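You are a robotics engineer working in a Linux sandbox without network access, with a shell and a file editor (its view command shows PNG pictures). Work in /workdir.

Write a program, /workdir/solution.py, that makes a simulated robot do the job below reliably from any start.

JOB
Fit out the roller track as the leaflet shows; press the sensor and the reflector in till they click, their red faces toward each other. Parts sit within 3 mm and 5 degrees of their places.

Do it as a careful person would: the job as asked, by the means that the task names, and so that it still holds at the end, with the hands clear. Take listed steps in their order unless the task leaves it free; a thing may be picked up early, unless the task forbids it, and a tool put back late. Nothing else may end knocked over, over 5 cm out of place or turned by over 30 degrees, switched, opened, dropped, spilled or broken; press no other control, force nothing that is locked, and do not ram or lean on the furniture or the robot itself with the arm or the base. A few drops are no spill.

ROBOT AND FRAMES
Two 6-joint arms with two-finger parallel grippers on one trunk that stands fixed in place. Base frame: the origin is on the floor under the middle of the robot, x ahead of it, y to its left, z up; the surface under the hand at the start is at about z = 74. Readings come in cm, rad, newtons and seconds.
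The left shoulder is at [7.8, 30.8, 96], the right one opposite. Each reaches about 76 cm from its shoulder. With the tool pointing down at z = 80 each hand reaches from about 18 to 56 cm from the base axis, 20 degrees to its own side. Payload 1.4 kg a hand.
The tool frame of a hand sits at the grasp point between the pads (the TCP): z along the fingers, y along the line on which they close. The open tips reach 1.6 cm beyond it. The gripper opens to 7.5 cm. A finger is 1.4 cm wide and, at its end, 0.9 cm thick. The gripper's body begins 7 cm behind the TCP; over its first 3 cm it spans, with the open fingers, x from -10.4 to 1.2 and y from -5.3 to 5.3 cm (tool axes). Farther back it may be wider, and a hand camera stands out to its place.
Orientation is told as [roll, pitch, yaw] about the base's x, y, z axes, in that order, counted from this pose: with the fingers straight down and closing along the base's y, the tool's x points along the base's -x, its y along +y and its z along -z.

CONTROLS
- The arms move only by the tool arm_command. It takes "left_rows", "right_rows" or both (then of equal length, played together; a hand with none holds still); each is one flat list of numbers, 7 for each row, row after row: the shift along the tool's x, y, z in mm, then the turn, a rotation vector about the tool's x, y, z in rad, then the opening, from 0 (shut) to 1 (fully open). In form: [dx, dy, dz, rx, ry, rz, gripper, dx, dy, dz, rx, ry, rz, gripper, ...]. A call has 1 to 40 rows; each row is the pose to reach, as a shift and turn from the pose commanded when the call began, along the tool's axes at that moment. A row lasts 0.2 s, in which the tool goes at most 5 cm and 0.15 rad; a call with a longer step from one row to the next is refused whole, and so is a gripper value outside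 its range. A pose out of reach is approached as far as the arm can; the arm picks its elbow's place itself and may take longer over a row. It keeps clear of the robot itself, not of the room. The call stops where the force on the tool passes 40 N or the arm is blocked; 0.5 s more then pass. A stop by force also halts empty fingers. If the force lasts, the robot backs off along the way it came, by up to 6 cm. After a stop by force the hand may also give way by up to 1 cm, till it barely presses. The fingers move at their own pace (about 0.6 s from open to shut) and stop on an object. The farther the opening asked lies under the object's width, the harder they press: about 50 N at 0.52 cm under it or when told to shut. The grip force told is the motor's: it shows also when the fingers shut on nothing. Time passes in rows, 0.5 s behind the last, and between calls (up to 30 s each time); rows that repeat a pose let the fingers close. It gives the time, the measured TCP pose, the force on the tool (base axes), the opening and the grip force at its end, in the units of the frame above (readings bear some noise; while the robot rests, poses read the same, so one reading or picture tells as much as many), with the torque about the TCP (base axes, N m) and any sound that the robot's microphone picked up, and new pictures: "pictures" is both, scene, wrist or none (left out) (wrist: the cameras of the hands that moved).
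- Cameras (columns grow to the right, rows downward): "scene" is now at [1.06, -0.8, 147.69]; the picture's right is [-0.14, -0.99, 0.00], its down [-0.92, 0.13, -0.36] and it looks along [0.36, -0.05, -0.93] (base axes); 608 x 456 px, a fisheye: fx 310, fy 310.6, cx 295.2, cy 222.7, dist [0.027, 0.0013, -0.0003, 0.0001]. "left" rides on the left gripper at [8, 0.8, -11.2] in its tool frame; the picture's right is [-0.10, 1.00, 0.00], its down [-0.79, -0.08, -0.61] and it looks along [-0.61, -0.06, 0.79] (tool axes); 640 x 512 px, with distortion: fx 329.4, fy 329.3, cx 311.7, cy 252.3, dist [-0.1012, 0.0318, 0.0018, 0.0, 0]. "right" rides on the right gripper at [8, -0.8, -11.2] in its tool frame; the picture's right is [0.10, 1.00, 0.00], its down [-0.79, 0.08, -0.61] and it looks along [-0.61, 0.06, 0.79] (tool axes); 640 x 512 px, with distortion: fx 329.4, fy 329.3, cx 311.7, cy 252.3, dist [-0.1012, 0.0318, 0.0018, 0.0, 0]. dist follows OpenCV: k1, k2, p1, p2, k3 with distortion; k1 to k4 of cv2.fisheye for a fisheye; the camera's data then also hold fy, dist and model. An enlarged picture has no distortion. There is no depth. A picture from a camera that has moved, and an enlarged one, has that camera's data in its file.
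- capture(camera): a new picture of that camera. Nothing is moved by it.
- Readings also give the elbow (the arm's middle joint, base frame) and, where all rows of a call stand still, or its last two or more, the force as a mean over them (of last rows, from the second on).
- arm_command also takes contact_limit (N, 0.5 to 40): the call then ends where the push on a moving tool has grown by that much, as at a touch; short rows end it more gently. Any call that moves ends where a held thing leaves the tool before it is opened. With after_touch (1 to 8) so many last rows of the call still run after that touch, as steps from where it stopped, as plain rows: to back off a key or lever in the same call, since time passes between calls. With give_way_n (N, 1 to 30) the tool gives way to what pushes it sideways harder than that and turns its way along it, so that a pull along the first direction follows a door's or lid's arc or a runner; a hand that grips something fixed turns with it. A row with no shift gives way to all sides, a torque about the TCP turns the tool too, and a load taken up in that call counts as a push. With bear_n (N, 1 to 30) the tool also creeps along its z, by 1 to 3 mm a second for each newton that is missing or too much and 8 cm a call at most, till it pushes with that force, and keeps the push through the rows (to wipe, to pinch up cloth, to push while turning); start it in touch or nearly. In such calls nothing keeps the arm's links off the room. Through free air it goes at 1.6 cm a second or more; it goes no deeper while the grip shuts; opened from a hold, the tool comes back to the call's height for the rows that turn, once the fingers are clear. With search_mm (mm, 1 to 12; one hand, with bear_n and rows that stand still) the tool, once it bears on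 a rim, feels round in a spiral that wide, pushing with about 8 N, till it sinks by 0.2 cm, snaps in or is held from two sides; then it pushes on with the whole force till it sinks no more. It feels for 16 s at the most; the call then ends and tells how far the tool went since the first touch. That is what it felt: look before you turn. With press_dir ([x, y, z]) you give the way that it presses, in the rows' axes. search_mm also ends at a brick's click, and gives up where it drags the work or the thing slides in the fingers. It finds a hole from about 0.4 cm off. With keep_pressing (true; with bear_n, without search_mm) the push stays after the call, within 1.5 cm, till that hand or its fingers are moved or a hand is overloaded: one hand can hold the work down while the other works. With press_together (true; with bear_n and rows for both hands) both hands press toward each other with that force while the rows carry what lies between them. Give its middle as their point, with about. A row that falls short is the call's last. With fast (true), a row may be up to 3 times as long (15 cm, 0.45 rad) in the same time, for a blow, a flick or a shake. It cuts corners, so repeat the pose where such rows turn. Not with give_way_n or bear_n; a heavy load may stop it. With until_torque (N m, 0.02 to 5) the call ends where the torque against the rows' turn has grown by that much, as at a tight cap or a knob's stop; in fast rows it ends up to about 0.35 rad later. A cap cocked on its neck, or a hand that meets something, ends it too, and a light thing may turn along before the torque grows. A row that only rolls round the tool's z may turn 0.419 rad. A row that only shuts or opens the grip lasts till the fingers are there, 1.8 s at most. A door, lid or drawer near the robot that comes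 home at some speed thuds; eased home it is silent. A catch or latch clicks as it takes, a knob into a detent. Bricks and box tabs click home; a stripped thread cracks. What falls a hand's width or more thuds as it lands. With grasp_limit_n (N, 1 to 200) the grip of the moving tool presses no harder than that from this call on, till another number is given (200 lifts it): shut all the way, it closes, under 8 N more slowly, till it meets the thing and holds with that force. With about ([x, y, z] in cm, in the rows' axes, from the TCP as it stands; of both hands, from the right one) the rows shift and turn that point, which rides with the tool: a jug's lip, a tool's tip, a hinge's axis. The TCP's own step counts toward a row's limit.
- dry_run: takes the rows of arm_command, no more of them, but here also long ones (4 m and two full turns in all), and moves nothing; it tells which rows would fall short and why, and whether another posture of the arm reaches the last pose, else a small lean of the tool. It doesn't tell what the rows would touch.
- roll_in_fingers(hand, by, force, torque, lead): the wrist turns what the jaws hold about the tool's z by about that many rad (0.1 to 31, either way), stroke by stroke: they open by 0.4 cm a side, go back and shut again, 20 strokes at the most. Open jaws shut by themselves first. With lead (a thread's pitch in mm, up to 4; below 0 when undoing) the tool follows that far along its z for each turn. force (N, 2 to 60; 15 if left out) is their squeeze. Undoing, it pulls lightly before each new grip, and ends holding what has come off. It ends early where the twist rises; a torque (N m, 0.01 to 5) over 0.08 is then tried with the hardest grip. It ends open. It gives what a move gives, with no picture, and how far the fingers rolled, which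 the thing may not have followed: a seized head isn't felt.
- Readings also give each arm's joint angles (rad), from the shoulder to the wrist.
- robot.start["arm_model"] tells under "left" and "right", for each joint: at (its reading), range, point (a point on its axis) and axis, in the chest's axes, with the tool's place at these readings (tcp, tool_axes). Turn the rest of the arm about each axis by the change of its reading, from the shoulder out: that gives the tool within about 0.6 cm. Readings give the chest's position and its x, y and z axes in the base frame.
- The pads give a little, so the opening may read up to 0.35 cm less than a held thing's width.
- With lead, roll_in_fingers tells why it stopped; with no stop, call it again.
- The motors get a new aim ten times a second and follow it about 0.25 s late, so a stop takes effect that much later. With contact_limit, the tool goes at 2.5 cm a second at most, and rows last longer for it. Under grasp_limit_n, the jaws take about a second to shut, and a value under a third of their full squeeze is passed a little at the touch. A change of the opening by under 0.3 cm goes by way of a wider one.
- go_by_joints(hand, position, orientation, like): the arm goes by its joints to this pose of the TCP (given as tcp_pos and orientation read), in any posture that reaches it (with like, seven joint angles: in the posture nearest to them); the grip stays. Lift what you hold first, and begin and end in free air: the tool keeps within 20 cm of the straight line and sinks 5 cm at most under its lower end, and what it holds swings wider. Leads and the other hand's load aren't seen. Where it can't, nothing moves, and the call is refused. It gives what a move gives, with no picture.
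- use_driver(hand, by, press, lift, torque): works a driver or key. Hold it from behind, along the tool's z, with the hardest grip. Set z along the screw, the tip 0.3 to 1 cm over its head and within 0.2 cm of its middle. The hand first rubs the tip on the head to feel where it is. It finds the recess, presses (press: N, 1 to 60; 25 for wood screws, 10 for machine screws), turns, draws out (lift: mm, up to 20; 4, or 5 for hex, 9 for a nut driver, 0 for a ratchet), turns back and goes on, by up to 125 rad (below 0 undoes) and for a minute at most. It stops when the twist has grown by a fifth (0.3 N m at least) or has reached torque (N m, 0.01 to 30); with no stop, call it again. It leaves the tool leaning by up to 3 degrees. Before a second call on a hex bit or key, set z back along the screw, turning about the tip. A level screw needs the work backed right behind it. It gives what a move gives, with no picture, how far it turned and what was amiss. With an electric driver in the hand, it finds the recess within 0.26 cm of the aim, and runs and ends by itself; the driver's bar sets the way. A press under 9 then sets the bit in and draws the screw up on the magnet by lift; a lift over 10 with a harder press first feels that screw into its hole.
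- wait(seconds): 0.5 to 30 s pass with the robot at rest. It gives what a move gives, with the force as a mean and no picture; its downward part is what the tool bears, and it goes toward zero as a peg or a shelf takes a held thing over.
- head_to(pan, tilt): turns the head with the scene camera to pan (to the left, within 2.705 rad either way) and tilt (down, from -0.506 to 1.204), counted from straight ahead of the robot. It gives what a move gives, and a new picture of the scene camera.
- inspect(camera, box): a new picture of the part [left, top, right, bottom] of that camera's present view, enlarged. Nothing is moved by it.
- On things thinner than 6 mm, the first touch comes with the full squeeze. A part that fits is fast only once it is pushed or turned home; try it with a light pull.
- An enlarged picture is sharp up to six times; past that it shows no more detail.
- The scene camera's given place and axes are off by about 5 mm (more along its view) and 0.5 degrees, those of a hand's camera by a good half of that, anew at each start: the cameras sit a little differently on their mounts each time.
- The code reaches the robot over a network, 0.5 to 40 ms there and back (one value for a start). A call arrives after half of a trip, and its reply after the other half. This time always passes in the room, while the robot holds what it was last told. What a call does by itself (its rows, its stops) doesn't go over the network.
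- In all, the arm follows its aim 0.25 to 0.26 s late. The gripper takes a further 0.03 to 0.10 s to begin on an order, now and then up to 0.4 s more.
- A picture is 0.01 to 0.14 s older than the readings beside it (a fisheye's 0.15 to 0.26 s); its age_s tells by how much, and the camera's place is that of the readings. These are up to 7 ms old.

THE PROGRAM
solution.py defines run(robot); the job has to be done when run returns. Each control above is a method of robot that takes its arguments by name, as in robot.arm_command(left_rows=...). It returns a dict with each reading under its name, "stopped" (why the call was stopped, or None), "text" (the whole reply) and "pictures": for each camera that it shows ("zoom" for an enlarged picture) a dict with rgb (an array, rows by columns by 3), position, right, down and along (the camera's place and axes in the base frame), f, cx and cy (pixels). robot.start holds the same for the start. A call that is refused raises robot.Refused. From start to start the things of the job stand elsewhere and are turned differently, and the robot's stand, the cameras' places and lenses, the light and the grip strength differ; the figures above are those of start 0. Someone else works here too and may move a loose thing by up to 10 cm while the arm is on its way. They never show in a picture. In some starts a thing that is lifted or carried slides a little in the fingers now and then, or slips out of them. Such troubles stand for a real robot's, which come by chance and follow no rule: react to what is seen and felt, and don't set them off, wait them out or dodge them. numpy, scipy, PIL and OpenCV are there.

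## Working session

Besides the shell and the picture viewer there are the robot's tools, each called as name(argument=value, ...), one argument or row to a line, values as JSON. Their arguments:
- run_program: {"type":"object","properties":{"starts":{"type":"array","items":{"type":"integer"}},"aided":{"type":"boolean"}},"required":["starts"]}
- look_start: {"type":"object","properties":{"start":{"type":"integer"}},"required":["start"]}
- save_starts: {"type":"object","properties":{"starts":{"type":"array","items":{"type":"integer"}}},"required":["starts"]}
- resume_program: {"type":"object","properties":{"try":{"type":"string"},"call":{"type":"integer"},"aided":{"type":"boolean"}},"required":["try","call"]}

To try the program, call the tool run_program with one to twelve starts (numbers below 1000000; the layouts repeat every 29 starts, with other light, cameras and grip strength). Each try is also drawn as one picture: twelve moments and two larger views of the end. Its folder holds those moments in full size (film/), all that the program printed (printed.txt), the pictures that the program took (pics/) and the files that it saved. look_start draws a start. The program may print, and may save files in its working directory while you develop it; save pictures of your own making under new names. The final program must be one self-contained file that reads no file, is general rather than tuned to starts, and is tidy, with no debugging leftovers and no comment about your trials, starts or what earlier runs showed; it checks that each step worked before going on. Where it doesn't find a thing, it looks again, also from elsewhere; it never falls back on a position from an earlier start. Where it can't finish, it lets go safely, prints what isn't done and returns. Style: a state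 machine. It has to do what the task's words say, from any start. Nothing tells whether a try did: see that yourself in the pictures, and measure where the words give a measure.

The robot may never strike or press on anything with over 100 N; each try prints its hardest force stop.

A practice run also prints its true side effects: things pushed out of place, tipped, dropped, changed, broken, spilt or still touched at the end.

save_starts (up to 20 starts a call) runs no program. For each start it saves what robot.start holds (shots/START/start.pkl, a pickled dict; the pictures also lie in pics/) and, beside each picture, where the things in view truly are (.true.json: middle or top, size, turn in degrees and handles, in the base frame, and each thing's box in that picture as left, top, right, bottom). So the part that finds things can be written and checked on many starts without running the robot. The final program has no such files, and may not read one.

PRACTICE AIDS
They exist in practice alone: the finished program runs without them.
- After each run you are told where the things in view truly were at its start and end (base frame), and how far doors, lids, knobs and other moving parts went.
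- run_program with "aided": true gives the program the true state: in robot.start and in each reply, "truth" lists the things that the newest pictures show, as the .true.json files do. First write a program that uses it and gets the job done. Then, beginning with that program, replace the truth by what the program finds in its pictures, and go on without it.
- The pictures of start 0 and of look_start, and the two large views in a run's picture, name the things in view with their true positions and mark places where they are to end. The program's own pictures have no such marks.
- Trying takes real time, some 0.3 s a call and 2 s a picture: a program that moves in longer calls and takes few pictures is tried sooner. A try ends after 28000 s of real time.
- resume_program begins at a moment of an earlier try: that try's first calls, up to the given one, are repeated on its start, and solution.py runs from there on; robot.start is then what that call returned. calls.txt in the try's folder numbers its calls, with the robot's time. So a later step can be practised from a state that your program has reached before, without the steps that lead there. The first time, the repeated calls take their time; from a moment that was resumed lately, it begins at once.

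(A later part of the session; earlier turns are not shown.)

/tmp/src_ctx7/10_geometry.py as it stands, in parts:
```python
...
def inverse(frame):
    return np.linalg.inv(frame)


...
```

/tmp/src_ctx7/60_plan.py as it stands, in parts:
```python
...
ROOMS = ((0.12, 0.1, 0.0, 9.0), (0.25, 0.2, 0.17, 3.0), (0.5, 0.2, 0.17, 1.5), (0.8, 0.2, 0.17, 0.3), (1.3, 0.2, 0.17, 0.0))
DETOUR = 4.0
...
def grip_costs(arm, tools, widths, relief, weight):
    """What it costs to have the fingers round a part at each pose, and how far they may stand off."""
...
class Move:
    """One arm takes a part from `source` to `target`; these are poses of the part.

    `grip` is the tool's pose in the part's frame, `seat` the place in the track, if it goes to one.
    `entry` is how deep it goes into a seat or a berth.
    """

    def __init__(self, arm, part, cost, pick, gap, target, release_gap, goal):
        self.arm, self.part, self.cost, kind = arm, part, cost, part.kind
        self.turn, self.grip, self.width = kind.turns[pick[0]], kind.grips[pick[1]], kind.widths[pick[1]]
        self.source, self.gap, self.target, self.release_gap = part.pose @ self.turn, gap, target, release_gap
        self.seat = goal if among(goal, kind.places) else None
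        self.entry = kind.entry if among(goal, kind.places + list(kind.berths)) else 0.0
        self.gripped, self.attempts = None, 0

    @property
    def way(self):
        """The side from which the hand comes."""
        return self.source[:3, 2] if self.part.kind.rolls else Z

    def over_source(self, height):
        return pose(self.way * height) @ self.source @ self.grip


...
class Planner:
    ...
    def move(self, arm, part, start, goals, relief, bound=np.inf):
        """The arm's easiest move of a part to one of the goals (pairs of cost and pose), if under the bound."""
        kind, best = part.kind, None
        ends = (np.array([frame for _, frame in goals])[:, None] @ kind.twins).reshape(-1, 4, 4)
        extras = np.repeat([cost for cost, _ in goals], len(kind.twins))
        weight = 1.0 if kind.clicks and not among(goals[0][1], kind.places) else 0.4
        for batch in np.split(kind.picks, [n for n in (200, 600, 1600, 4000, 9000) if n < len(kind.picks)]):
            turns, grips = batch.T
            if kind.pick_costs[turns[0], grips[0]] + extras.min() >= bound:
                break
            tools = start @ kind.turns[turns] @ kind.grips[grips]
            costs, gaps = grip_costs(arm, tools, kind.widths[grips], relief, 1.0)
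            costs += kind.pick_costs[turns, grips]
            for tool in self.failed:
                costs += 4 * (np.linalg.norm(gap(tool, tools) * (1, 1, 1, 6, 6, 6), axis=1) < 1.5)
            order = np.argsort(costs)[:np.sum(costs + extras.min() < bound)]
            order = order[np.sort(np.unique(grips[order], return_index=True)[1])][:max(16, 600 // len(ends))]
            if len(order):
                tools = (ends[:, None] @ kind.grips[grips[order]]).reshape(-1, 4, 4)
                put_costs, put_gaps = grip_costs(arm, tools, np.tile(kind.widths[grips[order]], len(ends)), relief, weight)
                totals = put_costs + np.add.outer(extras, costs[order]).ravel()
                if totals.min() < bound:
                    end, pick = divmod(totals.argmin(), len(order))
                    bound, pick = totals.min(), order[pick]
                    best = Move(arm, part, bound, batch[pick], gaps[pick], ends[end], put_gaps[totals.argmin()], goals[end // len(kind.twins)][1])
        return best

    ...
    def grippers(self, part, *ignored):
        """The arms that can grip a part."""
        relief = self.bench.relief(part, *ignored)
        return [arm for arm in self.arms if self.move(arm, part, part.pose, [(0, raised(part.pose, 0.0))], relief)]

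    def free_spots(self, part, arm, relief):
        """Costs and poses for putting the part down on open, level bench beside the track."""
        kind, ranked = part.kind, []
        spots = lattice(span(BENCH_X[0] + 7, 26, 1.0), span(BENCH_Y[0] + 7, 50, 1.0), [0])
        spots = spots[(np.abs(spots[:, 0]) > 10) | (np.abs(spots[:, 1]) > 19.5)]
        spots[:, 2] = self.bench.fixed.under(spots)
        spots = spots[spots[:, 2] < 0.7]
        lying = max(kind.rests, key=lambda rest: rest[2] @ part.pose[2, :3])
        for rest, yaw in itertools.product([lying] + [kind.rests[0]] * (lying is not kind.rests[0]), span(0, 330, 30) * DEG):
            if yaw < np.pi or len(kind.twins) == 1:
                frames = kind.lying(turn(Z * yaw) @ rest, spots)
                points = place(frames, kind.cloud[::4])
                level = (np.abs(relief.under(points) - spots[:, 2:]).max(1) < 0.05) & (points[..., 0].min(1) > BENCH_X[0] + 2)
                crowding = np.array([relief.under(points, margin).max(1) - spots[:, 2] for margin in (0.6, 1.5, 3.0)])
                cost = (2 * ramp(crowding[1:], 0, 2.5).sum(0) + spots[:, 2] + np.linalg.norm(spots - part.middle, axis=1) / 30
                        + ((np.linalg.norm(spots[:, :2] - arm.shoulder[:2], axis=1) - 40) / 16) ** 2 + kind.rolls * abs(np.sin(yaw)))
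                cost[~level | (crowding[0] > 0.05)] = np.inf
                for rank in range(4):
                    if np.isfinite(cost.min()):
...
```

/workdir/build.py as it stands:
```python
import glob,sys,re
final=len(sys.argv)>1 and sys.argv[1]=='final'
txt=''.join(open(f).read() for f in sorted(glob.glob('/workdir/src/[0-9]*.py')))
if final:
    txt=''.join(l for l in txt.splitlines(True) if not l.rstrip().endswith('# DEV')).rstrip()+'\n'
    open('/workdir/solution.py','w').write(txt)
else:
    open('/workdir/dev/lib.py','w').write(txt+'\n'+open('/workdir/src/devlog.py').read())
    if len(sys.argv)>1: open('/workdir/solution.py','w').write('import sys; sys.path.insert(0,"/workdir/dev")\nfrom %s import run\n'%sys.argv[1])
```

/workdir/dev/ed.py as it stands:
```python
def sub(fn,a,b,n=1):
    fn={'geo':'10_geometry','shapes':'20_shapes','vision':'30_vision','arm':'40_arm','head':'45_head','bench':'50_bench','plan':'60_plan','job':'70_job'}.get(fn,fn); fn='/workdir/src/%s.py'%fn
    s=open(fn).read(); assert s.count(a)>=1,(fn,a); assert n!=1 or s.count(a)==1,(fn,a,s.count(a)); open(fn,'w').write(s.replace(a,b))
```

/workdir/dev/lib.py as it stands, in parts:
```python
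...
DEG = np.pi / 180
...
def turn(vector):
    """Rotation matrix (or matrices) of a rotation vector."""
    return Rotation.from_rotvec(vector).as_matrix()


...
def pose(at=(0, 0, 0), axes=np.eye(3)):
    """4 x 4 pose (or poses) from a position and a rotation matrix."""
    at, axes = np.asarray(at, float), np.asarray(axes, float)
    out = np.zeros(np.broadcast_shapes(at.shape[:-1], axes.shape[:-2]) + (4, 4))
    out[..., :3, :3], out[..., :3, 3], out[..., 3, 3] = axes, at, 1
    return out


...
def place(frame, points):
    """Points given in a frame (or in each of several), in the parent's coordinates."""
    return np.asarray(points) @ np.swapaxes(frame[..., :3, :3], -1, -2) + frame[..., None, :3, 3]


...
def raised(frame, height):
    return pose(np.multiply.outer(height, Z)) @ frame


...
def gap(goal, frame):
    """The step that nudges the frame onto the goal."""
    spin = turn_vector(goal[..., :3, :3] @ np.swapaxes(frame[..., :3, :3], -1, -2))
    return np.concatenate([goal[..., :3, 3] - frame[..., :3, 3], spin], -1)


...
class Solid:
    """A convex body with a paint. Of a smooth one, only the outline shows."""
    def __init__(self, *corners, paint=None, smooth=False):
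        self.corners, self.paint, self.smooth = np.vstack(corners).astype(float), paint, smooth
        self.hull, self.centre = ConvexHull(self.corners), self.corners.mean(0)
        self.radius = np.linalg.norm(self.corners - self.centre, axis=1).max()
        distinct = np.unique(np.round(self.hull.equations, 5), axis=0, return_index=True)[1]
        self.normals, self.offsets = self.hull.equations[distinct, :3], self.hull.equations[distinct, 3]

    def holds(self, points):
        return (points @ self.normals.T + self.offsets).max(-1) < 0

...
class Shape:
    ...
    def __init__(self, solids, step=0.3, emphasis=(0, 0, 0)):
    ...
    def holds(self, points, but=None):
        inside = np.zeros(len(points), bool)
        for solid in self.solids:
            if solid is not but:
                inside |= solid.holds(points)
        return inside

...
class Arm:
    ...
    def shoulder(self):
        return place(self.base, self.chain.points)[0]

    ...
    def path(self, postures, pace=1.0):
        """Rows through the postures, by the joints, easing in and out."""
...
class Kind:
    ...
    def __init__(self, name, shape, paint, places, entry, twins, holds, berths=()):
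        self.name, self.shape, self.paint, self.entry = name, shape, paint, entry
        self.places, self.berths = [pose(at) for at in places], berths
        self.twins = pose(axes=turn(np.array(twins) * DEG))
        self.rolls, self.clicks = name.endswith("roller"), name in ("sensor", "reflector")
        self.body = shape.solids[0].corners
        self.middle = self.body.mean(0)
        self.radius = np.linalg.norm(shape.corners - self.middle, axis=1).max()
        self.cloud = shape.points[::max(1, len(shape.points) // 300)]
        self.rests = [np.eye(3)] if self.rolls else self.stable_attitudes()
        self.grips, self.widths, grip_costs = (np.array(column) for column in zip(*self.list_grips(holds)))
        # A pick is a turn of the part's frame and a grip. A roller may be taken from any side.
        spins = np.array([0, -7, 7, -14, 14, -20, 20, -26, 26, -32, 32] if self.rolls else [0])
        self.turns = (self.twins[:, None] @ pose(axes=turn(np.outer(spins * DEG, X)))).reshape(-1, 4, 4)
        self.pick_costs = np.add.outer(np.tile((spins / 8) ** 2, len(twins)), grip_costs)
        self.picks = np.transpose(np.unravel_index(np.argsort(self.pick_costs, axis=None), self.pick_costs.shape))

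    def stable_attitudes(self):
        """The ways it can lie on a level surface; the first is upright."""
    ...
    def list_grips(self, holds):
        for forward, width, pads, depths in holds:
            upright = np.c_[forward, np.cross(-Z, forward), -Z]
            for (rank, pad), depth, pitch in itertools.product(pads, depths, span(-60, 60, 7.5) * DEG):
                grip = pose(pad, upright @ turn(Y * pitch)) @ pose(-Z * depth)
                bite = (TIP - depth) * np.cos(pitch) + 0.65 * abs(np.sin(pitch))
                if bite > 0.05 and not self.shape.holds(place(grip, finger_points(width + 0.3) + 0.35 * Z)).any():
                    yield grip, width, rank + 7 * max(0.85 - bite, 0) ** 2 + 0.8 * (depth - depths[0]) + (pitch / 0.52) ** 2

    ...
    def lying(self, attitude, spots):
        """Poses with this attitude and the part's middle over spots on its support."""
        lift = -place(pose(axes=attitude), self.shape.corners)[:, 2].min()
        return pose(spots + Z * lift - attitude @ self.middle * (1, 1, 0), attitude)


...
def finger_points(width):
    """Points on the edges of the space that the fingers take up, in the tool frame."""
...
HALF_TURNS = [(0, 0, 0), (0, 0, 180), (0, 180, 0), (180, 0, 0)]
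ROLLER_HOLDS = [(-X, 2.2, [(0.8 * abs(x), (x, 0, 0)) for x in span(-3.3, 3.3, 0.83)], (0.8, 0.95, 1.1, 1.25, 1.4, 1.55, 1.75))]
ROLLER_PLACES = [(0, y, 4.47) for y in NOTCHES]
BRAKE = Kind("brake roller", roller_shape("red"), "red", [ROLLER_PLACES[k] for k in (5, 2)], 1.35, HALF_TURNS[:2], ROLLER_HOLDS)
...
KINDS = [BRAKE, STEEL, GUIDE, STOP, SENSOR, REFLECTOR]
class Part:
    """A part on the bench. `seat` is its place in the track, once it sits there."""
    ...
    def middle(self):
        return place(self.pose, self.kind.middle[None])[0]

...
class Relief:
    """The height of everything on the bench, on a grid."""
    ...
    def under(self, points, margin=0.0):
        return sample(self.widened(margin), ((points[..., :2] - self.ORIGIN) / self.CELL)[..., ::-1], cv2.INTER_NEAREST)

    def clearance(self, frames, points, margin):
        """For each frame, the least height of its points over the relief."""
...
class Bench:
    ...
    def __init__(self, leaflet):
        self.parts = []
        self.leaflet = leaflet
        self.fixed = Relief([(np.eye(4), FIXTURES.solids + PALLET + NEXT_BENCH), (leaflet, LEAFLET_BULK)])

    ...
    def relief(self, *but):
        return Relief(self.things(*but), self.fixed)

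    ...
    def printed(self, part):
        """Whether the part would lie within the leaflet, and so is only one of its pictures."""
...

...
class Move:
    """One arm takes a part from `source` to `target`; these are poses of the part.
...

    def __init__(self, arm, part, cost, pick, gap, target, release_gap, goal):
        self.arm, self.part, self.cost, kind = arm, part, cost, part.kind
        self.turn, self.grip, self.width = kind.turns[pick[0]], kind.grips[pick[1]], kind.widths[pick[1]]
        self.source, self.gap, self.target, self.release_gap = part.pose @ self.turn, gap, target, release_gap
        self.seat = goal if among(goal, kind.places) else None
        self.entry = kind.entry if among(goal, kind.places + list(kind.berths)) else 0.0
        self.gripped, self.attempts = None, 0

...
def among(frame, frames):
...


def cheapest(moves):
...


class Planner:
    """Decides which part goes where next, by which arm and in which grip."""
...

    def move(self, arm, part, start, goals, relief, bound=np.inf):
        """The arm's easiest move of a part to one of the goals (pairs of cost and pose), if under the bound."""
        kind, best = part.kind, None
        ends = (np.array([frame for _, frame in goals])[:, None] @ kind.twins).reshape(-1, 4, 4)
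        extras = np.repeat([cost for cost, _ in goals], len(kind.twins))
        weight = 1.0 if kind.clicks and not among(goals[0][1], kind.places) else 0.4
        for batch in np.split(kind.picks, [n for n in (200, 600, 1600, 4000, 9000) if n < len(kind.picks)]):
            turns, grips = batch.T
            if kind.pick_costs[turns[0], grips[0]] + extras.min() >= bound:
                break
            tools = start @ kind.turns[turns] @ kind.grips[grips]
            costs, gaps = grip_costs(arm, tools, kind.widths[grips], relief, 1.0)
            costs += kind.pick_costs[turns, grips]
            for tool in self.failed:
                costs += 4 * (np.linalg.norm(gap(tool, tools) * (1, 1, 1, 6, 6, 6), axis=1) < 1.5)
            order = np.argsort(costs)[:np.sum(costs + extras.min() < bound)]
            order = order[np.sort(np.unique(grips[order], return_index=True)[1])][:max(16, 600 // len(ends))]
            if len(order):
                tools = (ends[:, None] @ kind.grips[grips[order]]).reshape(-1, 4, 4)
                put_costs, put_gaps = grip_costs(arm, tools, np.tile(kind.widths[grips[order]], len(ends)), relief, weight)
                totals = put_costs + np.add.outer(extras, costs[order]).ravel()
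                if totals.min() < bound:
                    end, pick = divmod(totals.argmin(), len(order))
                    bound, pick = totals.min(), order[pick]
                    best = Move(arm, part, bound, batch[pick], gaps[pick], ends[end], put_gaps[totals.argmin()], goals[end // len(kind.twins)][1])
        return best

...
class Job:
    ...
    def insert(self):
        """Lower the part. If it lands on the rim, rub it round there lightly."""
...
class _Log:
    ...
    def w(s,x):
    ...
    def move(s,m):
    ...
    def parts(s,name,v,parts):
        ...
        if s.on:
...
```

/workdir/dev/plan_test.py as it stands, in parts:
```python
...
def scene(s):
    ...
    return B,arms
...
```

View /workdir/pics/show.png

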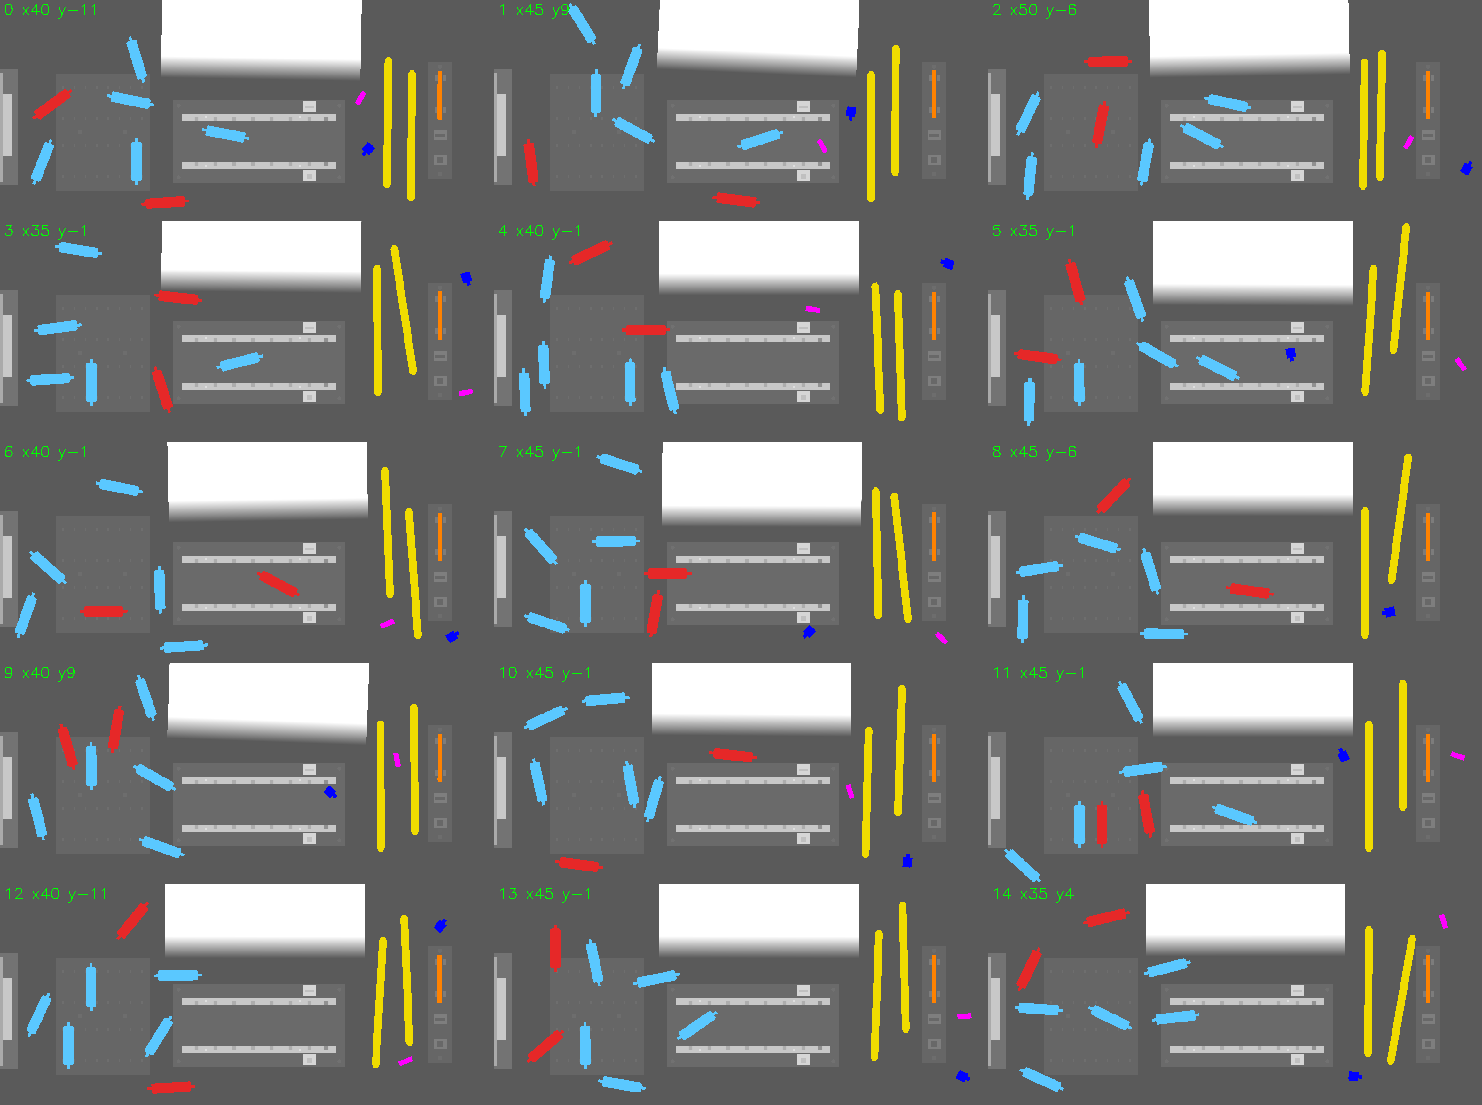

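```bash
cd /workdir && cat > dev/synth.py <<'EOF'
# synth.py KINDIDX N seed : random single placements, is there a grip?
from plan_test import *
import multiprocessing as mp
SC={}
def case(k,seed):
    rng=np.random.default_rng(seed); kind=KINDS[k]; s=int(rng.integers(15))
    if s not in SC: SC[s]=scene(s)
    B,arms=SC[s]; c=np.array([rng.choice([35,40,45,50],p=[.2,.33,.37,.1]),rng.choice([-11,-6,-1,4,9],p=[.13,.13,.5,.1,.14]),74.])
    for a in arms: a.base=pose(-c)
    while True:
        at=np.array([rng.uniform(-14,26),rng.uniform(-10,48),0]) if kind.rolls else np.array([rng.uniform(-13,22),rng.uniform(-47,-9),0])
        f=kind.lying(turn(Z*rng.uniform(0,2*np.pi)),at); pts=place(f,kind.shape.points); h=B.fixed.under(pts,0.1)
        if h.max()>1.35 or pts[:,0].min()<-15.5: continue
        if min(np.linalg.norm(at[:2]-a.shoulder[:2]) for a in arms)>64: continue
        lift=(B.fixed.under(pts)-pts[:,2]).max()
        if not kind.rolls and np.ptp(h)>.05: continue
        if kind.rolls and lift>B.fixed.under(at[None])[0]+.65: continue
        B.parts=[Part(kind,raised(f,lift),.7)]
        if not B.printed(B.parts[0]): return B,arms,c
def one(a):
    B,arms,c=case(*a); P=Planner(B,arms); p=B.parts[0]; R=B.relief(p)
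    m=cheapest(P.move(arm,p,p.pose,[(0,raised(p.pose,0.))],R) for arm in arms)
    return a[1],c,p.pose,(m.cost,m.gap,m.width) if m else None,min(np.linalg.norm(p.middle[:2]-a.shoulder[:2]) for a in arms)
if __name__=='__main__':
    k,N,s0=map(int,sys.argv[1:4]); t0=time.time()
    seeds=list(map(int,sys.argv[4:])) or range(s0,s0+N)
    with mp.Pool(2) as pool: res=pool.map(one,[(k,s) for s in seeds],4)
    for s,c,f,m,d in res:
        if m is None or m[0]>20 or sys.argv[4:]: print(s,c[:2],'at',f[:3,3].round(1),'yaw %.0f'%(np.degrees(np.arctan2(f[1,0],f[0,0]))%180),'d %.0f'%d,'NONE' if m is None else 'cost %.0f gap %.2f w%.1f'%m)
    print('none',sum(r[3] is None for r in res),'of',len(res),'%.0fs'%(time.time()-t0))
EOF
python - <<'EOF'
import sys; sys.path.insert(0,'dev')
from plan_test import *
for s in range(15):
    B,arms=scene(s); d=sorted((min(np.linalg.norm(p.middle[:2]-a.shoulder[:2]) for a in arms),p.kind.name[:3]) for p in B.parts)
    print(s,-arms[0].base[:2,3].round(0),[(round(x),n) for x,n in d[-3:]])
EOF
OMP_NUM_THREADS=1 python dev/synth.py 1 500 0
```

```text
0 [ 40. -11.] [(45, 'ste'), (48, 'end'), (53, 'ste')]
1 [45.  9.] [(50, 'ste'), (55, 'ste'), (65, 'ste')]
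2 [50. -6.] [(56, 'end'), (59, 'ste'), (61, 'bra')]
3 [35. -1.] [(45, 'bra'), (49, 'sen'), (53, 'ste')]
4 [40. -1.] [(53, 'ste'), (56, 'sen'), (57, 'bra')]
5 [35. -1.] [(43, 'ste'), (45, 'sid'), (46, 'bra')]
6 [40. -1.] [(45, 'sid'), (45, 'end'), (54, 'ste')]
7 [45. -1.] [(49, 'ste'), (50, 'end'), (64, 'ste')]
8 [45. -6.] [(51, 'end'), (53, 'sid'), (58, 'bra')]
9 [40.  9.] [(50, 'bra'), (51, 'bra'), (56, 'ste')]
10 [45. -1.] [(56, 'bra'), (59, 'ste'), (61, 'ste')]
11 [45. -1.] [(52, 'sid'), (52, 'ref'), (61, 'ste')]
12 [ 40. -11.] [(50, 'ste'), (58, 'bra'), (58, 'sen')]
13 [45. -1.] [(51, 'sid'), (52, 'ste'), (56, 'bra')]
14 [35.  4.] [(45, 'bra'), (52, 'ref'), (52, 'bra')]
52 [45. -1.] at [ 1.9 -9.1  1.9] yaw 88 d 46 NONE
54 [ 40. -11.] at [-8.3  0.1  1.9] yaw 97 d 32 NONE
78 [50. -1.] at [12.9 39.3  1.7] yaw 89 d 58 NONE
83 [35. -1.] at [-1.7  9.9  1.9] yaw 89 d 35 NONE
104 [45. -6.] at [16.2 37.9  1.1] yaw 79 d 55 NONE
105 [ 50. -11.] at [10.1 35.6  1.8] yaw 85 d 54 NONE
113 [35. -6.] at [-2.5 -1.4  1.9] yaw 100 d 35 NONE
127 [40. -1.] at [24.4 37.2  1.1] yaw 96 d 59 NONE
129 [40.  9.] at [21.7 35.   1.1] yaw 105 d 57 NONE
131 [45. -1.] at [21.7 23.5  1.1] yaw 49 d 61 NONE
155 [45. -1.] at [11.7  4.3  1.1] yaw 81 d 57 cost 34 gap 0.12 w2.2
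196 [40. -1.] at [24.6 44.   1.1] yaw 119 d 60 NONE
210 [45. -1.] at [22.9 40.5  1.1] yaw 74 d 63 NONE
212 [40. -1.] at [25.8 26.8  1.1] yaw 86 d 60 NONE
226 [45.  9.] at [19.2 25.4  1.1] yaw 39 d 58 NONE
230 [40.  9.] at [25.5 42.3  1.1] yaw 119 d 63 NONE
252 [40.  4.] at [23.6 44.1  1.1] yaw 85 d 60 NONE
270 [45. -1.] at [-8.4 -4.   1.9] yaw 98 d 40 NONE
273 [45. -1.] at [21.  46.4  1.1] yaw 113 d 62 NONE
301 [40. -1.] at [23.1 41.3  1.1] yaw 84 d 58 NONE
302 [45.  9.] at [8.3 1.1 1.9] yaw 89 d 51 NONE
308 [45.  4.] at [21.5 34.9  1.1] yaw 99 d 61 NONE
309 [35.  9.] at [23.5 25.9  1.1] yaw 37 d 53 NONE
320 [45. -6.] at [11.7 10.4  1.1] yaw 70 d 57 cost 30 gap 0.12 w2.2
329 [40. -6.] at [23.2 44.1  1.1] yaw 90 d 58 NONE
337 [40.  4.] at [22.7 26.1  1.1] yaw 52 d 57 NONE
346 [ 45. -11.] at [12.7  1.4  1.1] yaw 99 d 56 cost 27 gap 0.25 w2.2
359 [45. -1.] at [24.2 37.3  1.1] yaw 118 d 64 NONE
381 [50.  9.] at [ 9.8 38.9  1.9] yaw 112 d 57 NONE
384 [50. -1.] at [17.5 43.2  1.1] yaw 89 d 63 NONE
385 [45. -6.] at [20.6 45.5  1.1] yaw 104 d 60 NONE
390 [50. -1.] at [-2.1  1.   1.9] yaw 101 d 52 cost 22 gap 0.25 w2.2
410 [45.  4.] at [21.4 32.9  1.1] yaw 75 d 61 NONE
411 [50.  9.] at [16.  41.8  1.7] yaw 149 d 64 NONE
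431 [45. -1.] at [21.9 36.7  1.1] yaw 64 d 61 NONE
437 [45. -1.] at [21.  45.6  1.1] yaw 120 d 62 NONE
438 [45. -1.] at [20.  47.3  1.1] yaw 138 d 61 NONE
463 [40. -1.] at [24.2 37.9  1.1] yaw 97 d 59 NONE
465 [35. -1.] at [2.7 0.9 1.9] yaw 95 d 44 NONE
none 35 of 500 47s
```

```bash
cd /workdir && cat dev/ed.py dev/go.py src/devlog.py && sed -n '/^class Shape/,/^def /p' src/20_shapes.py && sed -n '150,170p' src/20_shapes.py
```

```text
def sub(fn,a,b,n=1):
    fn={'geo':'10_geometry','shapes':'20_shapes','vision':'30_vision','arm':'40_arm','head':'45_head','bench':'50_bench','plan':'60_plan','job':'70_job'}.get(fn,fn); fn='/workdir/src/%s.py'%fn
    s=open(fn).read(); assert s.count(a)>=1,(fn,a); assert n!=1 or s.count(a)==1,(fn,a,s.count(a)); open(fn,'w').write(s.replace(a,b))
import lib,traceback,json,os,glob
def run(robot):
    cfg=json.load(open('/workdir/dev/cfg.json')); L=lib.LOG; L.skip=[lib.KINDS[i] for i in cfg.get('skip',[])]
    robot=L.begin(robot); lib.cv2.setNumThreads(1); L.w("env "+str({k:v for k,v in os.environ.items() if "THREAD" in k}))
    try:
        if cfg.get('resume'):
            fn=glob.glob('/workdir/runs/%s*/dbg/s%04d_%s*.pkl'%tuple(cfg['resume']))[0]; job,name=lib.load_job(fn,robot); L.calls=cfg['resume'][1]
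            job.work(getattr(job,name))
        else: lib.run(robot)
    except Exception: L.w(traceback.format_exc()); print(traceback.format_exc()[-600:])
import pickle as _pk, time as _tm, os as _os, io as _io
class _Robot:
    def __init__(s,r): s._r=r; s.start=r.start; s.Refused=r.Refused
    def __getattr__(s,n):
        f=getattr(s._r,n)
        def g(**k):
            out=f(**k); LOG.calls+=1; LOG.t=out.get('t',LOG.t)
            if out.get('truth'): LOG.truth=out['truth']
            if n=='capture': LOG.pic=list(out['pictures'].values())[0]
            return out
        return g
def _pid(o):
    if isinstance(o,Kind): return ('kind',KINDS.index(o))
    if isinstance(o,_Robot): return ('robot',)
    if isinstance(o,Relief): return ('none',)
    if isinstance(o,np.ndarray):
        if o.shape==(4,4):
            for i,k in enumerate(KINDS):
                for j,g in enumerate(k.places):
                    if g is o: return ('place',i,j)
        if o.size>100000 and o.dtype!=np.uint8: return ('none',)
def dump(obj,fn):
    p=_pk.Pickler(open(fn,'wb')); p.persistent_id=_pid; p.dump(obj)
def load(fn,robot=None):
    u=_pk.Unpickler(open(fn,'rb')); u.persistent_load=lambda i: KINDS[i[1]] if i[0]=='kind' else robot if i[0]=='robot' else KINDS[i[1]].places[i[2]] if i[0]=='place' else None
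    return u.load()
def load_job(fn,robot=None):
    job,name=load(fn,robot)
    if job.bench: job.bench.fixed=Bench(job.bench.leaflet).fixed
    return job,name
def _f(v,n=2): return '['+' '.join('%.*f'%(n,x) for x in np.ravel(v))+']'
class _Log:
    skip=(); on=False; calls=0; t=0; truth=None; n=0; pic=None; job=None
    def begin(s,robot):
        s.on=True; s.f=open('log.txt','w'); s.t0=_tm.time(); _os.makedirs('dbg',exist_ok=True); s.calls=0; s.n=0; return _Robot(robot)
    def w(s,x):
        if s.on: s.f.write(x+'\n'); s.f.flush()
        elif getattr(s,'echo',0): print(x)
    def state(s,job,st):
        s.job=job; s.w('== %s call %d t %.0f real %.0f'%(st.__name__,s.calls,s.t,_tm.time()-s.t0))
        dump((job,st.__name__),'dbg/s%04d_%s.pkl'%(s.calls,st.__name__))
    def call(s,arm,piece,o):
        r=arm.reply; x=[l for l in r['text'].split('\n') if not any(l.startswith(k) for k in('t:','left joints allow','right joints allow','left_','right_','chest','head ','truth','pictures'))]
        s.w('  c%d %s n%d %s at%s lag%s w%.2f F%s %s'%(s.calls,arm.side[0],len(piece),{k:v for k,v in o.items() if k!='press_dir'} or '',_f(arm.tool[:3,3]),_f(gap(arm.tool_at(piece[-1]),arm.tool)[:3]),arm.reading('width'),_f(arm.reading('contact_force'),0),' / '.join(x)[:300]))
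        if s.on: _pk.dump((s.calls,arm.side,piece[-1],arm.joints,arm.reading('contact_force'),arm.reading('wrist_torque')),open('dbg/calls.pkl','ab'))
    def note(s,name,v):
        v=np.array(v,float)
        s.w('  # %s %s'%(name,_f(v[:3])+_f(v[3:]/DEG,1) if v.shape==(6,) else _f(v)))
    def text(s,*a):
        if a[-1]!='moves': s.w('  # '+' '.join(map(str,a)))
    def move(s,m):
        t=m.source@m.grip; u=m.target@m.grip
        g=m.grip; d=(m.part.kind.middle[2]-g[2,3])/g[2,2]
        s.w('  MOVE %s %s from %s to %s%s cost %.1f tilt %d/%d spin %d pad %s depth %.2f gap %.2f/%.2f'%(m.part.kind.name,m.arm.side,_f(m.part.middle,1),_f(m.target[:3,3],1),' ASIDE'*(m.seat is None),m.cost,np.arccos(min(1,-t[2,2]))/DEG,np.arccos(min(1,-u[2,2]))/DEG,np.arcsin(m.source[2,1])/DEG,_f((g[:3,3]+d*g[:3,2])[:2],1),d,m.gap,m.release_gap))
    def fit(s,name,v,sh,f):
        s.n+=1; s.w('  f%03d %s e%.2f p%.2f s%.2f at%s%s sd%s'%(s.n,name,f.edges,f.paint,f.share,_f(f.pose[:3,3]),_f(turn_vector(f.pose[:3,:3])/DEG,1),_f(np.sqrt(np.diag(f.covariance))[:3],3)))
        if s.on:
            i=sh.edges_seen(local(f.pose,v.eye)); P=place(f.pose,sh.points[i]); P=P[v.shows(P)]
            _pk.dump(dict(name=name,jpg=cv2.imencode('.png',v.rgb)[1] if v.rgb.shape[1]<800 else cv2.imencode('.jpg',v.rgb)[1],uv=v.project(P)[0],camera=v.camera,f=v.f,centre=v.centre,tint=v.tint,pose=f.pose,
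                near=cv2.imencode('.png',np.clip(v.nearness*1000,0,65535).astype(np.uint16))[1],truth=s.truth),open('dbg/f%03d.pkl'%s.n,'wb'))
    def parts(s,name,v,parts):
        s.n+=1; s.w('  f%03d %s '%(s.n,name)+'; '.join('%s %s m%.2f'%(p.kind.name[:3],_f(p.middle,1),p.merit) for p in parts if p.seat is None))
        if s.on:
            uv=[np.zeros((0,2))]+[v.project(place(p.pose,p.kind.shape.points[p.kind.shape.edges_seen(local(p.pose,v.eye))]))[0] for p in parts]
            _pk.dump(dict(name=name,jpg=cv2.imencode('.jpg',v.rgb,[1,97])[1],uv=np.vstack(uv),camera=v.camera,f=v.f,centre=v.centre,tint=v.tint,pose=None,near=cv2.imencode('.png',np.clip(v.nearness*1000,0,65535).astype(np.uint16))[1],truth=s.truth),open('dbg/f%03d.pkl'%s.n,'wb'))
LOG=_Log()
class Shape:
    """A union of solids, with samples of its edges and of its painted faces.

    Edges along the axes in `emphasis` count for more, where they are short but needed.
    """

    def __init__(self, solids, step=0.3, emphasis=(0, 0, 0)):
        self.solids, self.step = solids, step
        self.corners = np.vstack([solid.corners for solid in solids])
        edges, faces, paints = [], [np.zeros((0, 6))], []
        for solid in solids:
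            rows = solid.edge_samples(step)
            point, left, right = rows[:, :3], rows[:, 6:9], rows[:, 9:12]
            a, b, c = (self.holds(point + 0.02 * way, solid) for way in (left - right, right - left, left + right))
            edges.append(rows[(~a & ~b & ~c) | ((a ^ b) & c)])
            if solid.paint:
                rows = solid.face_samples(1.5 * step)
                faces.append(rows[~self.holds(rows[:, :3] + 0.03 * rows[:, 3:], solid)])
                paints += [solid.paint] * len(faces[-1])
        edges, faces = np.vstack(edges), np.vstack(faces)
        self.points, self.directions, self.lefts, self.rights = (edges[:, k:k + 3] for k in (0, 3, 6, 9))
        self.weights, self.creases = edges[:, 12] * (1 + np.abs(self.directions) @ emphasis), edges[:, 13] > 0
        self.spots, self.spot_normals, self.paints = faces[:, :3], faces[:, 3:], np.array(paints)

    def holds(self, points, but=None):
        inside = np.zeros(len(points), bool)
        for solid in self.solids:
            if solid is not but:
                inside |= solid.holds(points)
        return inside

    def unhidden(self, eye, points, picked):
        index = np.nonzero(picked)[0]
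        sights = unit(points[index] - eye)
        for solid in self.solids:
            toward = solid.centre - eye
            near = np.nonzero(toward @ toward - (sights @ toward) ** 2 < solid.radius**2)[0]
            if len(near):
                hidden = near[solid.hides(eye, points[index[near]])]
                index, sights = np.delete(index, hidden), np.delete(sights, hidden, 0)
        return index

    def edges_seen(self, eye):
        sight = unit(eye - self.points)
        a, b = (self.lefts * sight).sum(1), (self.rights * sight).sum(1)
        return self.unhidden(eye, self.points, ((a > 0) ^ (b > 0)) | ((a > 0.15) & (b > 0.15) & self.creases))

    def spots_seen(self, eye):
        return self.unhidden(eye, self.spots, (self.spot_normals * unit(eye - self.spots)).sum(1) > 0.3)


def box(x, y, z):
            + socket_solids((SOCKET_X, SOCKET_Y, POST_TOP), 5.4, (-1.11, 1.1), 0.28, 0.955))


def fixture_solids():
    """The roller tray and the holder strip, which are bolted to the bench beside the track."""
    solids = [Solid(box((-10.5, 14.45), (23.3, 43.25), (0, 0.6))), Solid(box((-7.97, 16.93), (-41.07, -35.94), (0, 0.6)))]
    solids += [Solid(box(0.37, 0.17, (0.6, 1.0)) + at) for at in lattice([-7.5, -0.9, 4.9, 11.5], 24.9 + 2.4 * np.arange(8), [0])]
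    solids += socket_solids(SENSOR_HOLDER, 1.19, (-1.09, 1.09), 0.59, 0.59) + socket_solids(REFLECTOR_HOLDER, 1.19, (-1.09, 1.09), 0.32, 0.99)
    solids += [Solid(box(0.56, 0.33, (0.6, 1.72)) + at) for at in lattice([6.66, 13.47], [-39.39, -37.72], [0])]
    return solids + [Solid(*[ring((x, y, z), 0.42) for z in (0.6, 0.97)]) for x, y in ((2, 28.5), (2, 38.1), (-6.9, -38.5), (15.9, -38.5))]


TRACK = Shape(track_solids(), step=0.4)
FIXTURES = Shape(TRACK.solids + fixture_solids(), step=0.4)
PALLET = [Solid(box((-9.1, 15.3), (51.4, 80), (0, 1.25))), Solid(box((-3.0, 10), (52.5, 54.5), (0, 5.5))), Solid(box((-8.5, 14.5), (54.5, 80), (0, 4.0)))]
NEXT_BENCH = [Solid(box((-35, 45), (-75, -53), (0, 5.5)))]
LEAFLET = Shape([Solid(box((0, 0.3), 21.1, (0.15, 0.15)), box((14.7, 15.0), 21.1, (25.5, 25.5)), smooth=True)], step=1.0)
LEAFLET_BULK = [Solid(box((-0.1, 20), 21.2, (0, 0)), box((14.5, 20), 21.2, (26.5, 26.5)))]
BENCH_X, BENCH_Y = (-15.1, 40.0), (-48.5, 62.0)
BENCH_TOP = Shape([Solid(box((-15.1, 60), (-48.5, 90), (-3, 0)))], step=1.0)
TRACK_BULK = ([Solid(box((side * 4.41, side * 5.99), 16.3, (0, RAIL_TOP))) for side in (-1, 1)]
```

```bash
cd /workdir && cat > /tmp/e1.py <<'EOF'
import sys; sys.path.insert(0,'/workdir/dev')
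from ed import sub
sub('shapes','NEXT_BENCH = [Solid(box((-35, 45), (-75, -53), (0, 5.5)))]','NEXT_BENCH_AND_WALL = [Solid(box((-35, 45), (-75, -53), (0, 5.5))), Solid(box((35, 49), 75, (0, 60)))]')
sub('shapes','BENCH_X, BENCH_Y = (-15.1, 40.0)','BENCH_X, BENCH_Y = (-15.1, 35.0)')
sub('bench','PALLET + NEXT_BENCH)','PALLET + NEXT_BENCH_AND_WALL)')
sub('bench','''                if bite > 0.05 and not self.shape.holds(place(grip, finger_points(width + 0.3) + 0.35 * Z)).any():
''','''                fingers = place(grip, finger_points(width + 0.3) + 0.35 * Z)
                if bite > 0.05 and not any(self.shape.holds(fingers + slip * forward).any() for slip in (-0.15, 0, 0.15)):
''')
sub('bench','''(0.8, 0.95, 1.1, 1.25, 1.4, 1.55, 1.75))]
''','''(0.8, 0.95, 1.1, 1.25, 1.4, 1.55, 1.75)),
                (-X, 0.6, [(10 + 6 * (abs(x) - 4.6), (x, 0, 0)) for x in (-4.9, -5.05, 4.9, 5.05, 5.2)], (0.8, 1.0, 1.2))]
''')
sub('plan','''    def __init__(self, arm, part, cost, pick, gap, target, release_gap, goal):
        self.arm, self.part, self.cost, kind = arm, part, cost, part.kind
        self.turn, self.grip, self.width = kind.turns[pick[0]], kind.grips[pick[1]], kind.widths[pick[1]]
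        self.source, self.gap, self.target, self.release_gap = part.pose @ self.turn, gap, target, release_gap
''','''    def __init__(self, arm, part, cost, start, pick, gap, target, release_gap, goal):
        self.arm, self.part, self.cost, kind = arm, part, cost, part.kind
        self.source, self.grip, self.width = start @ kind.turns[pick[0]], kind.grips[pick[1]], kind.widths[pick[1]]
        self.turn, self.gap, self.target, self.release_gap = inverse(part.pose) @ self.source, gap, target, release_gap
''')
sub('plan','''    def move(self, arm, part, start, goals, relief, bound=np.inf):
        """The arm's easiest move of a part to one of the goals (pairs of cost and pose), if under the bound."""
        kind, best = part.kind, None
''','''    def move(self, arm, part, start, goals, relief, bound=np.inf):
        """The arm's easiest move of a part to one of the goals (pairs of cost and pose), if under the bound.

        If the start is askew to the part as it lies, the fingers come down clear of it and swing it there as they close.
        """
        kind, best = part.kind, None
        askew = Relief([part.thing]) if among(start, part.swung) else None
''')
sub('plan','''            costs += kind.pick_costs[turns, grips]
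''','''            costs += kind.pick_costs[turns, grips]
            for opening in np.unique(kind.widths[grips] + 2 * gaps) if askew else ():
                alike = np.isfinite(costs) & (kind.widths[grips] + 2 * gaps == opening)
                costs[alike] += np.where(askew.clearance(tools[alike], finger_points(opening), 0.3) > 0, 0, np.inf)
''')
sub('plan','Move(arm, part, bound, batch[pick]','Move(arm, part, bound, start, batch[pick]')
EOF
python /tmp/e1.py; grep -n "def " src/10_geometry.py
```

```text
25:def turn(vector):
30:def turn_vector(matrix):
34:def pose(at=(0, 0, 0), axes=np.eye(3)):
42:def inverse(frame):
46:def place(frame, points):
51:def local(frame, point):
55:def raised(frame, height):
59:def nudged(frame, step):
64:def gap(goal, frame):
70:def spread(shift, degrees, axes=np.eye(3)):
76:def levered(covariance, arm):
83:def unit(vector):
87:def angle_about(axis, start, end):
92:def span(low, high, step):
97:def lattice(xs, ys, zs):
```

```bash
cd /workdir && cp /tmp/src_ctx7/60_plan.py src/ && cat > /tmp/e1.py <<'EOF'
import sys; sys.path.insert(0,'/workdir/dev')
from ed import sub
sub('plan','''    `entry` is how deep it goes into a seat or a berth.
    """

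    def __init__(self, arm, part, cost, pick, gap, target, release_gap, goal):
        self.arm, self.part, self.cost, kind = arm, part, cost, part.kind
        self.turn, self.grip, self.width = kind.turns[pick[0]], kind.grips[pick[1]], kind.widths[pick[1]]
        self.source, self.gap, self.target, self.release_gap = part.pose @ self.turn, gap, target, release_gap
''','''    `entry` is how deep it goes into a seat or a berth. A move without a target only closes the fingers on the part.
    """

    def __init__(self, arm, part, cost, start, pick, gap, target, release_gap, goal):
        self.arm, self.part, self.cost, kind = arm, part, cost, part.kind
        self.source, self.grip, self.width = start @ kind.turns[pick[0]], kind.grips[pick[1]], kind.widths[pick[1]]
        self.turn, self.gap, self.target, self.release_gap = inverse(part.pose) @ self.source, gap, target, release_gap
''')
sub('plan','''    def move(self, arm, part, start, goals, relief, bound=np.inf):
''','''    def pick_costs(self, arm, kind, start, picks, relief):
        """What each of these picks costs for a part that lies at `start`, and how far the fingers may stand off."""
        turns, grips = picks.T
        tools = start @ kind.turns[turns] @ kind.grips[grips]
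        costs, gaps = grip_costs(arm, tools, kind.widths[grips], relief, 1.0)
        for tool in self.failed:
            costs += 4 * (np.linalg.norm(gap(tool, tools) * (1, 1, 1, 6, 6, 6), axis=1) < 1.5)
        return costs + kind.pick_costs[turns, grips], gaps

    def move(self, arm, part, start, goals, relief, bound=np.inf):
''')
sub('plan','''        for batch in np.split(kind.picks, [n for n in (200, 600, 1600, 4000, 9000) if n < len(kind.picks)]):
''','''        for batch in kind.batches:
''')
sub('plan','''            tools = start @ kind.turns[turns] @ kind.grips[grips]
            costs, gaps = grip_costs(arm, tools, kind.widths[grips], relief, 1.0)
            costs += kind.pick_costs[turns, grips]
            for tool in self.failed:
                costs += 4 * (np.linalg.norm(gap(tool, tools) * (1, 1, 1, 6, 6, 6), axis=1) < 1.5)
            order =''','''            costs, gaps = self.pick_costs(arm, kind, start, batch, relief)
            order =''')
sub('plan','Move(arm, part, bound, batch[pick]','Move(arm, part, bound, start, batch[pick]')
sub('plan','''        return [arm for arm in self.arms if self.move(arm, part, part.pose, [(0, raised(part.pose, 0.0))], relief)]
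''','''        return [arm for arm in self.arms
                if any(np.isfinite(self.pick_costs(arm, part.kind, part.pose, batch, relief)[0]).any() for batch in part.kind.batches)]

    def swing(self, part):
        """The fingers close askew on one end of a roller, and so swing it round to where it can be gripped."""
        kind, relief, itself, moves = part.kind, self.bench.relief(part), Relief([part.thing]), []
        picks = np.vstack(kind.batches)
        picks = picks[kind.widths[picks[:, 1]] > 2]
        for end, angle in itertools.product((-3 * X, 3 * X), np.array([-50, -35, -20, 20, 35, 50]) * DEG):
            sweep = part.pose @ pose(end, turn(np.outer(np.linspace(0, angle, 10), Z))) @ pose(-end)
            if relief.clearance(sweep, kind.cloud, 0).min() > -0.2:
                tools = sweep[-1] @ kind.turns[picks[:, 0]] @ kind.grips[picks[:, 1]]
                clear = picks[itself.clearance(tools, finger_points(2.2 + 2 * ROOMS[-1][0])[::2], 0.3) > 0]
                for arm in self.arms if len(clear) else ():
                    costs, gaps = self.pick_costs(arm, kind, sweep[-1], clear, relief)
                    costs = np.where(gaps == ROOMS[-1][0], costs + 3 * DETOUR + 6 * abs(angle), np.inf)
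                    if np.isfinite(costs.min()):
                        moves.append(Move(arm, part, costs.min(), sweep[-1], clear[costs.argmin()], ROOMS[-1][0], None, ROOMS[-1][0], None))
        return cheapest(moves)
''')
sub('bench','''        self.picks = np.transpose(np.unravel_index(np.argsort(self.pick_costs, axis=None), self.pick_costs.shape))
''','''        picks = np.transpose(np.unravel_index(np.argsort(self.pick_costs, axis=None), self.pick_costs.shape))
        self.batches = np.split(picks, [n for n in (200, 600, 1600, 4000, 9000) if n < len(picks)])
''')
EOF
python /tmp/e1.py; python build.py; python - <<'EOF'
import re
s=open('/workdir/dev/synth.py').read()
s=s.replace('''    m=cheapest(P.move(arm,p,p.pose,[(0,raised(p.pose,0.))],R) for arm in arms)
    return a[1],c,p.pose,(m.cost,m.gap,m.width) if m else None,''','''    m=None
    for b in p.kind.batches:
        if m and m[0]<p.kind.pick_costs[tuple(b[0])]: break
        for arm in arms:
            cs,g=P.pick_costs(arm,p.kind,p.pose,b,R); i=cs.argmin()
            if cs[i]<(m[0] if m else np.inf): m=(cs[i],g[i],p.kind.widths[b[i,1]])
    if p.kind.rolls and (m is None or m[0]>18):
        t=time.time(); w=P.swing(p)
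        if w and w.cost<(m[0]+5 if m else np.inf): m=(w.cost,time.time()-t,-np.degrees(np.arcsin(abs(w.turn[1,0]))))
    return a[1],c,p.pose,m,''').replace('m[0]>20','m[0]>15')
open('/workdir/dev/synth.py','w').write(s)
EOF
OMP_NUM_THREADS=1 python dev/synth.py 1 500 0
```

```text
113 [35. -6.] at [-2.5 -1.4  1.9] yaw 100 d 35 cost 16 gap 0.25 w2.2
131 [45. -1.] at [21.7 23.5  1.1] yaw 49 d 61 cost 22 gap 0.27 w-50.0
212 [40. -1.] at [25.8 26.8  1.1] yaw 86 d 60 cost 23 gap 0.55 w-50.0
230 [40.  9.] at [25.5 42.3  1.1] yaw 119 d 63 cost 22 gap 0.60 w-50.0
273 [45. -1.] at [21.  46.4  1.1] yaw 113 d 62 cost 22 gap 0.63 w-50.0
302 [45.  9.] at [8.3 1.1 1.9] yaw 89 d 51 cost 26 gap 0.35 w-50.0
308 [45.  4.] at [21.5 34.9  1.1] yaw 99 d 61 cost 16 gap 0.50 w2.2
359 [45. -1.] at [24.2 37.3  1.1] yaw 118 d 64 cost 16 gap 0.50 w2.2
384 [50. -1.] at [17.5 43.2  1.1] yaw 89 d 63 cost 24 gap 0.47 w-35.0
437 [45. -1.] at [21.  45.6  1.1] yaw 120 d 62 cost 17 gap 0.50 w2.2
465 [35. -1.] at [2.7 0.9 1.9] yaw 95 d 44 cost 25 gap 0.25 w0.6
none 0 of 500 18s
```

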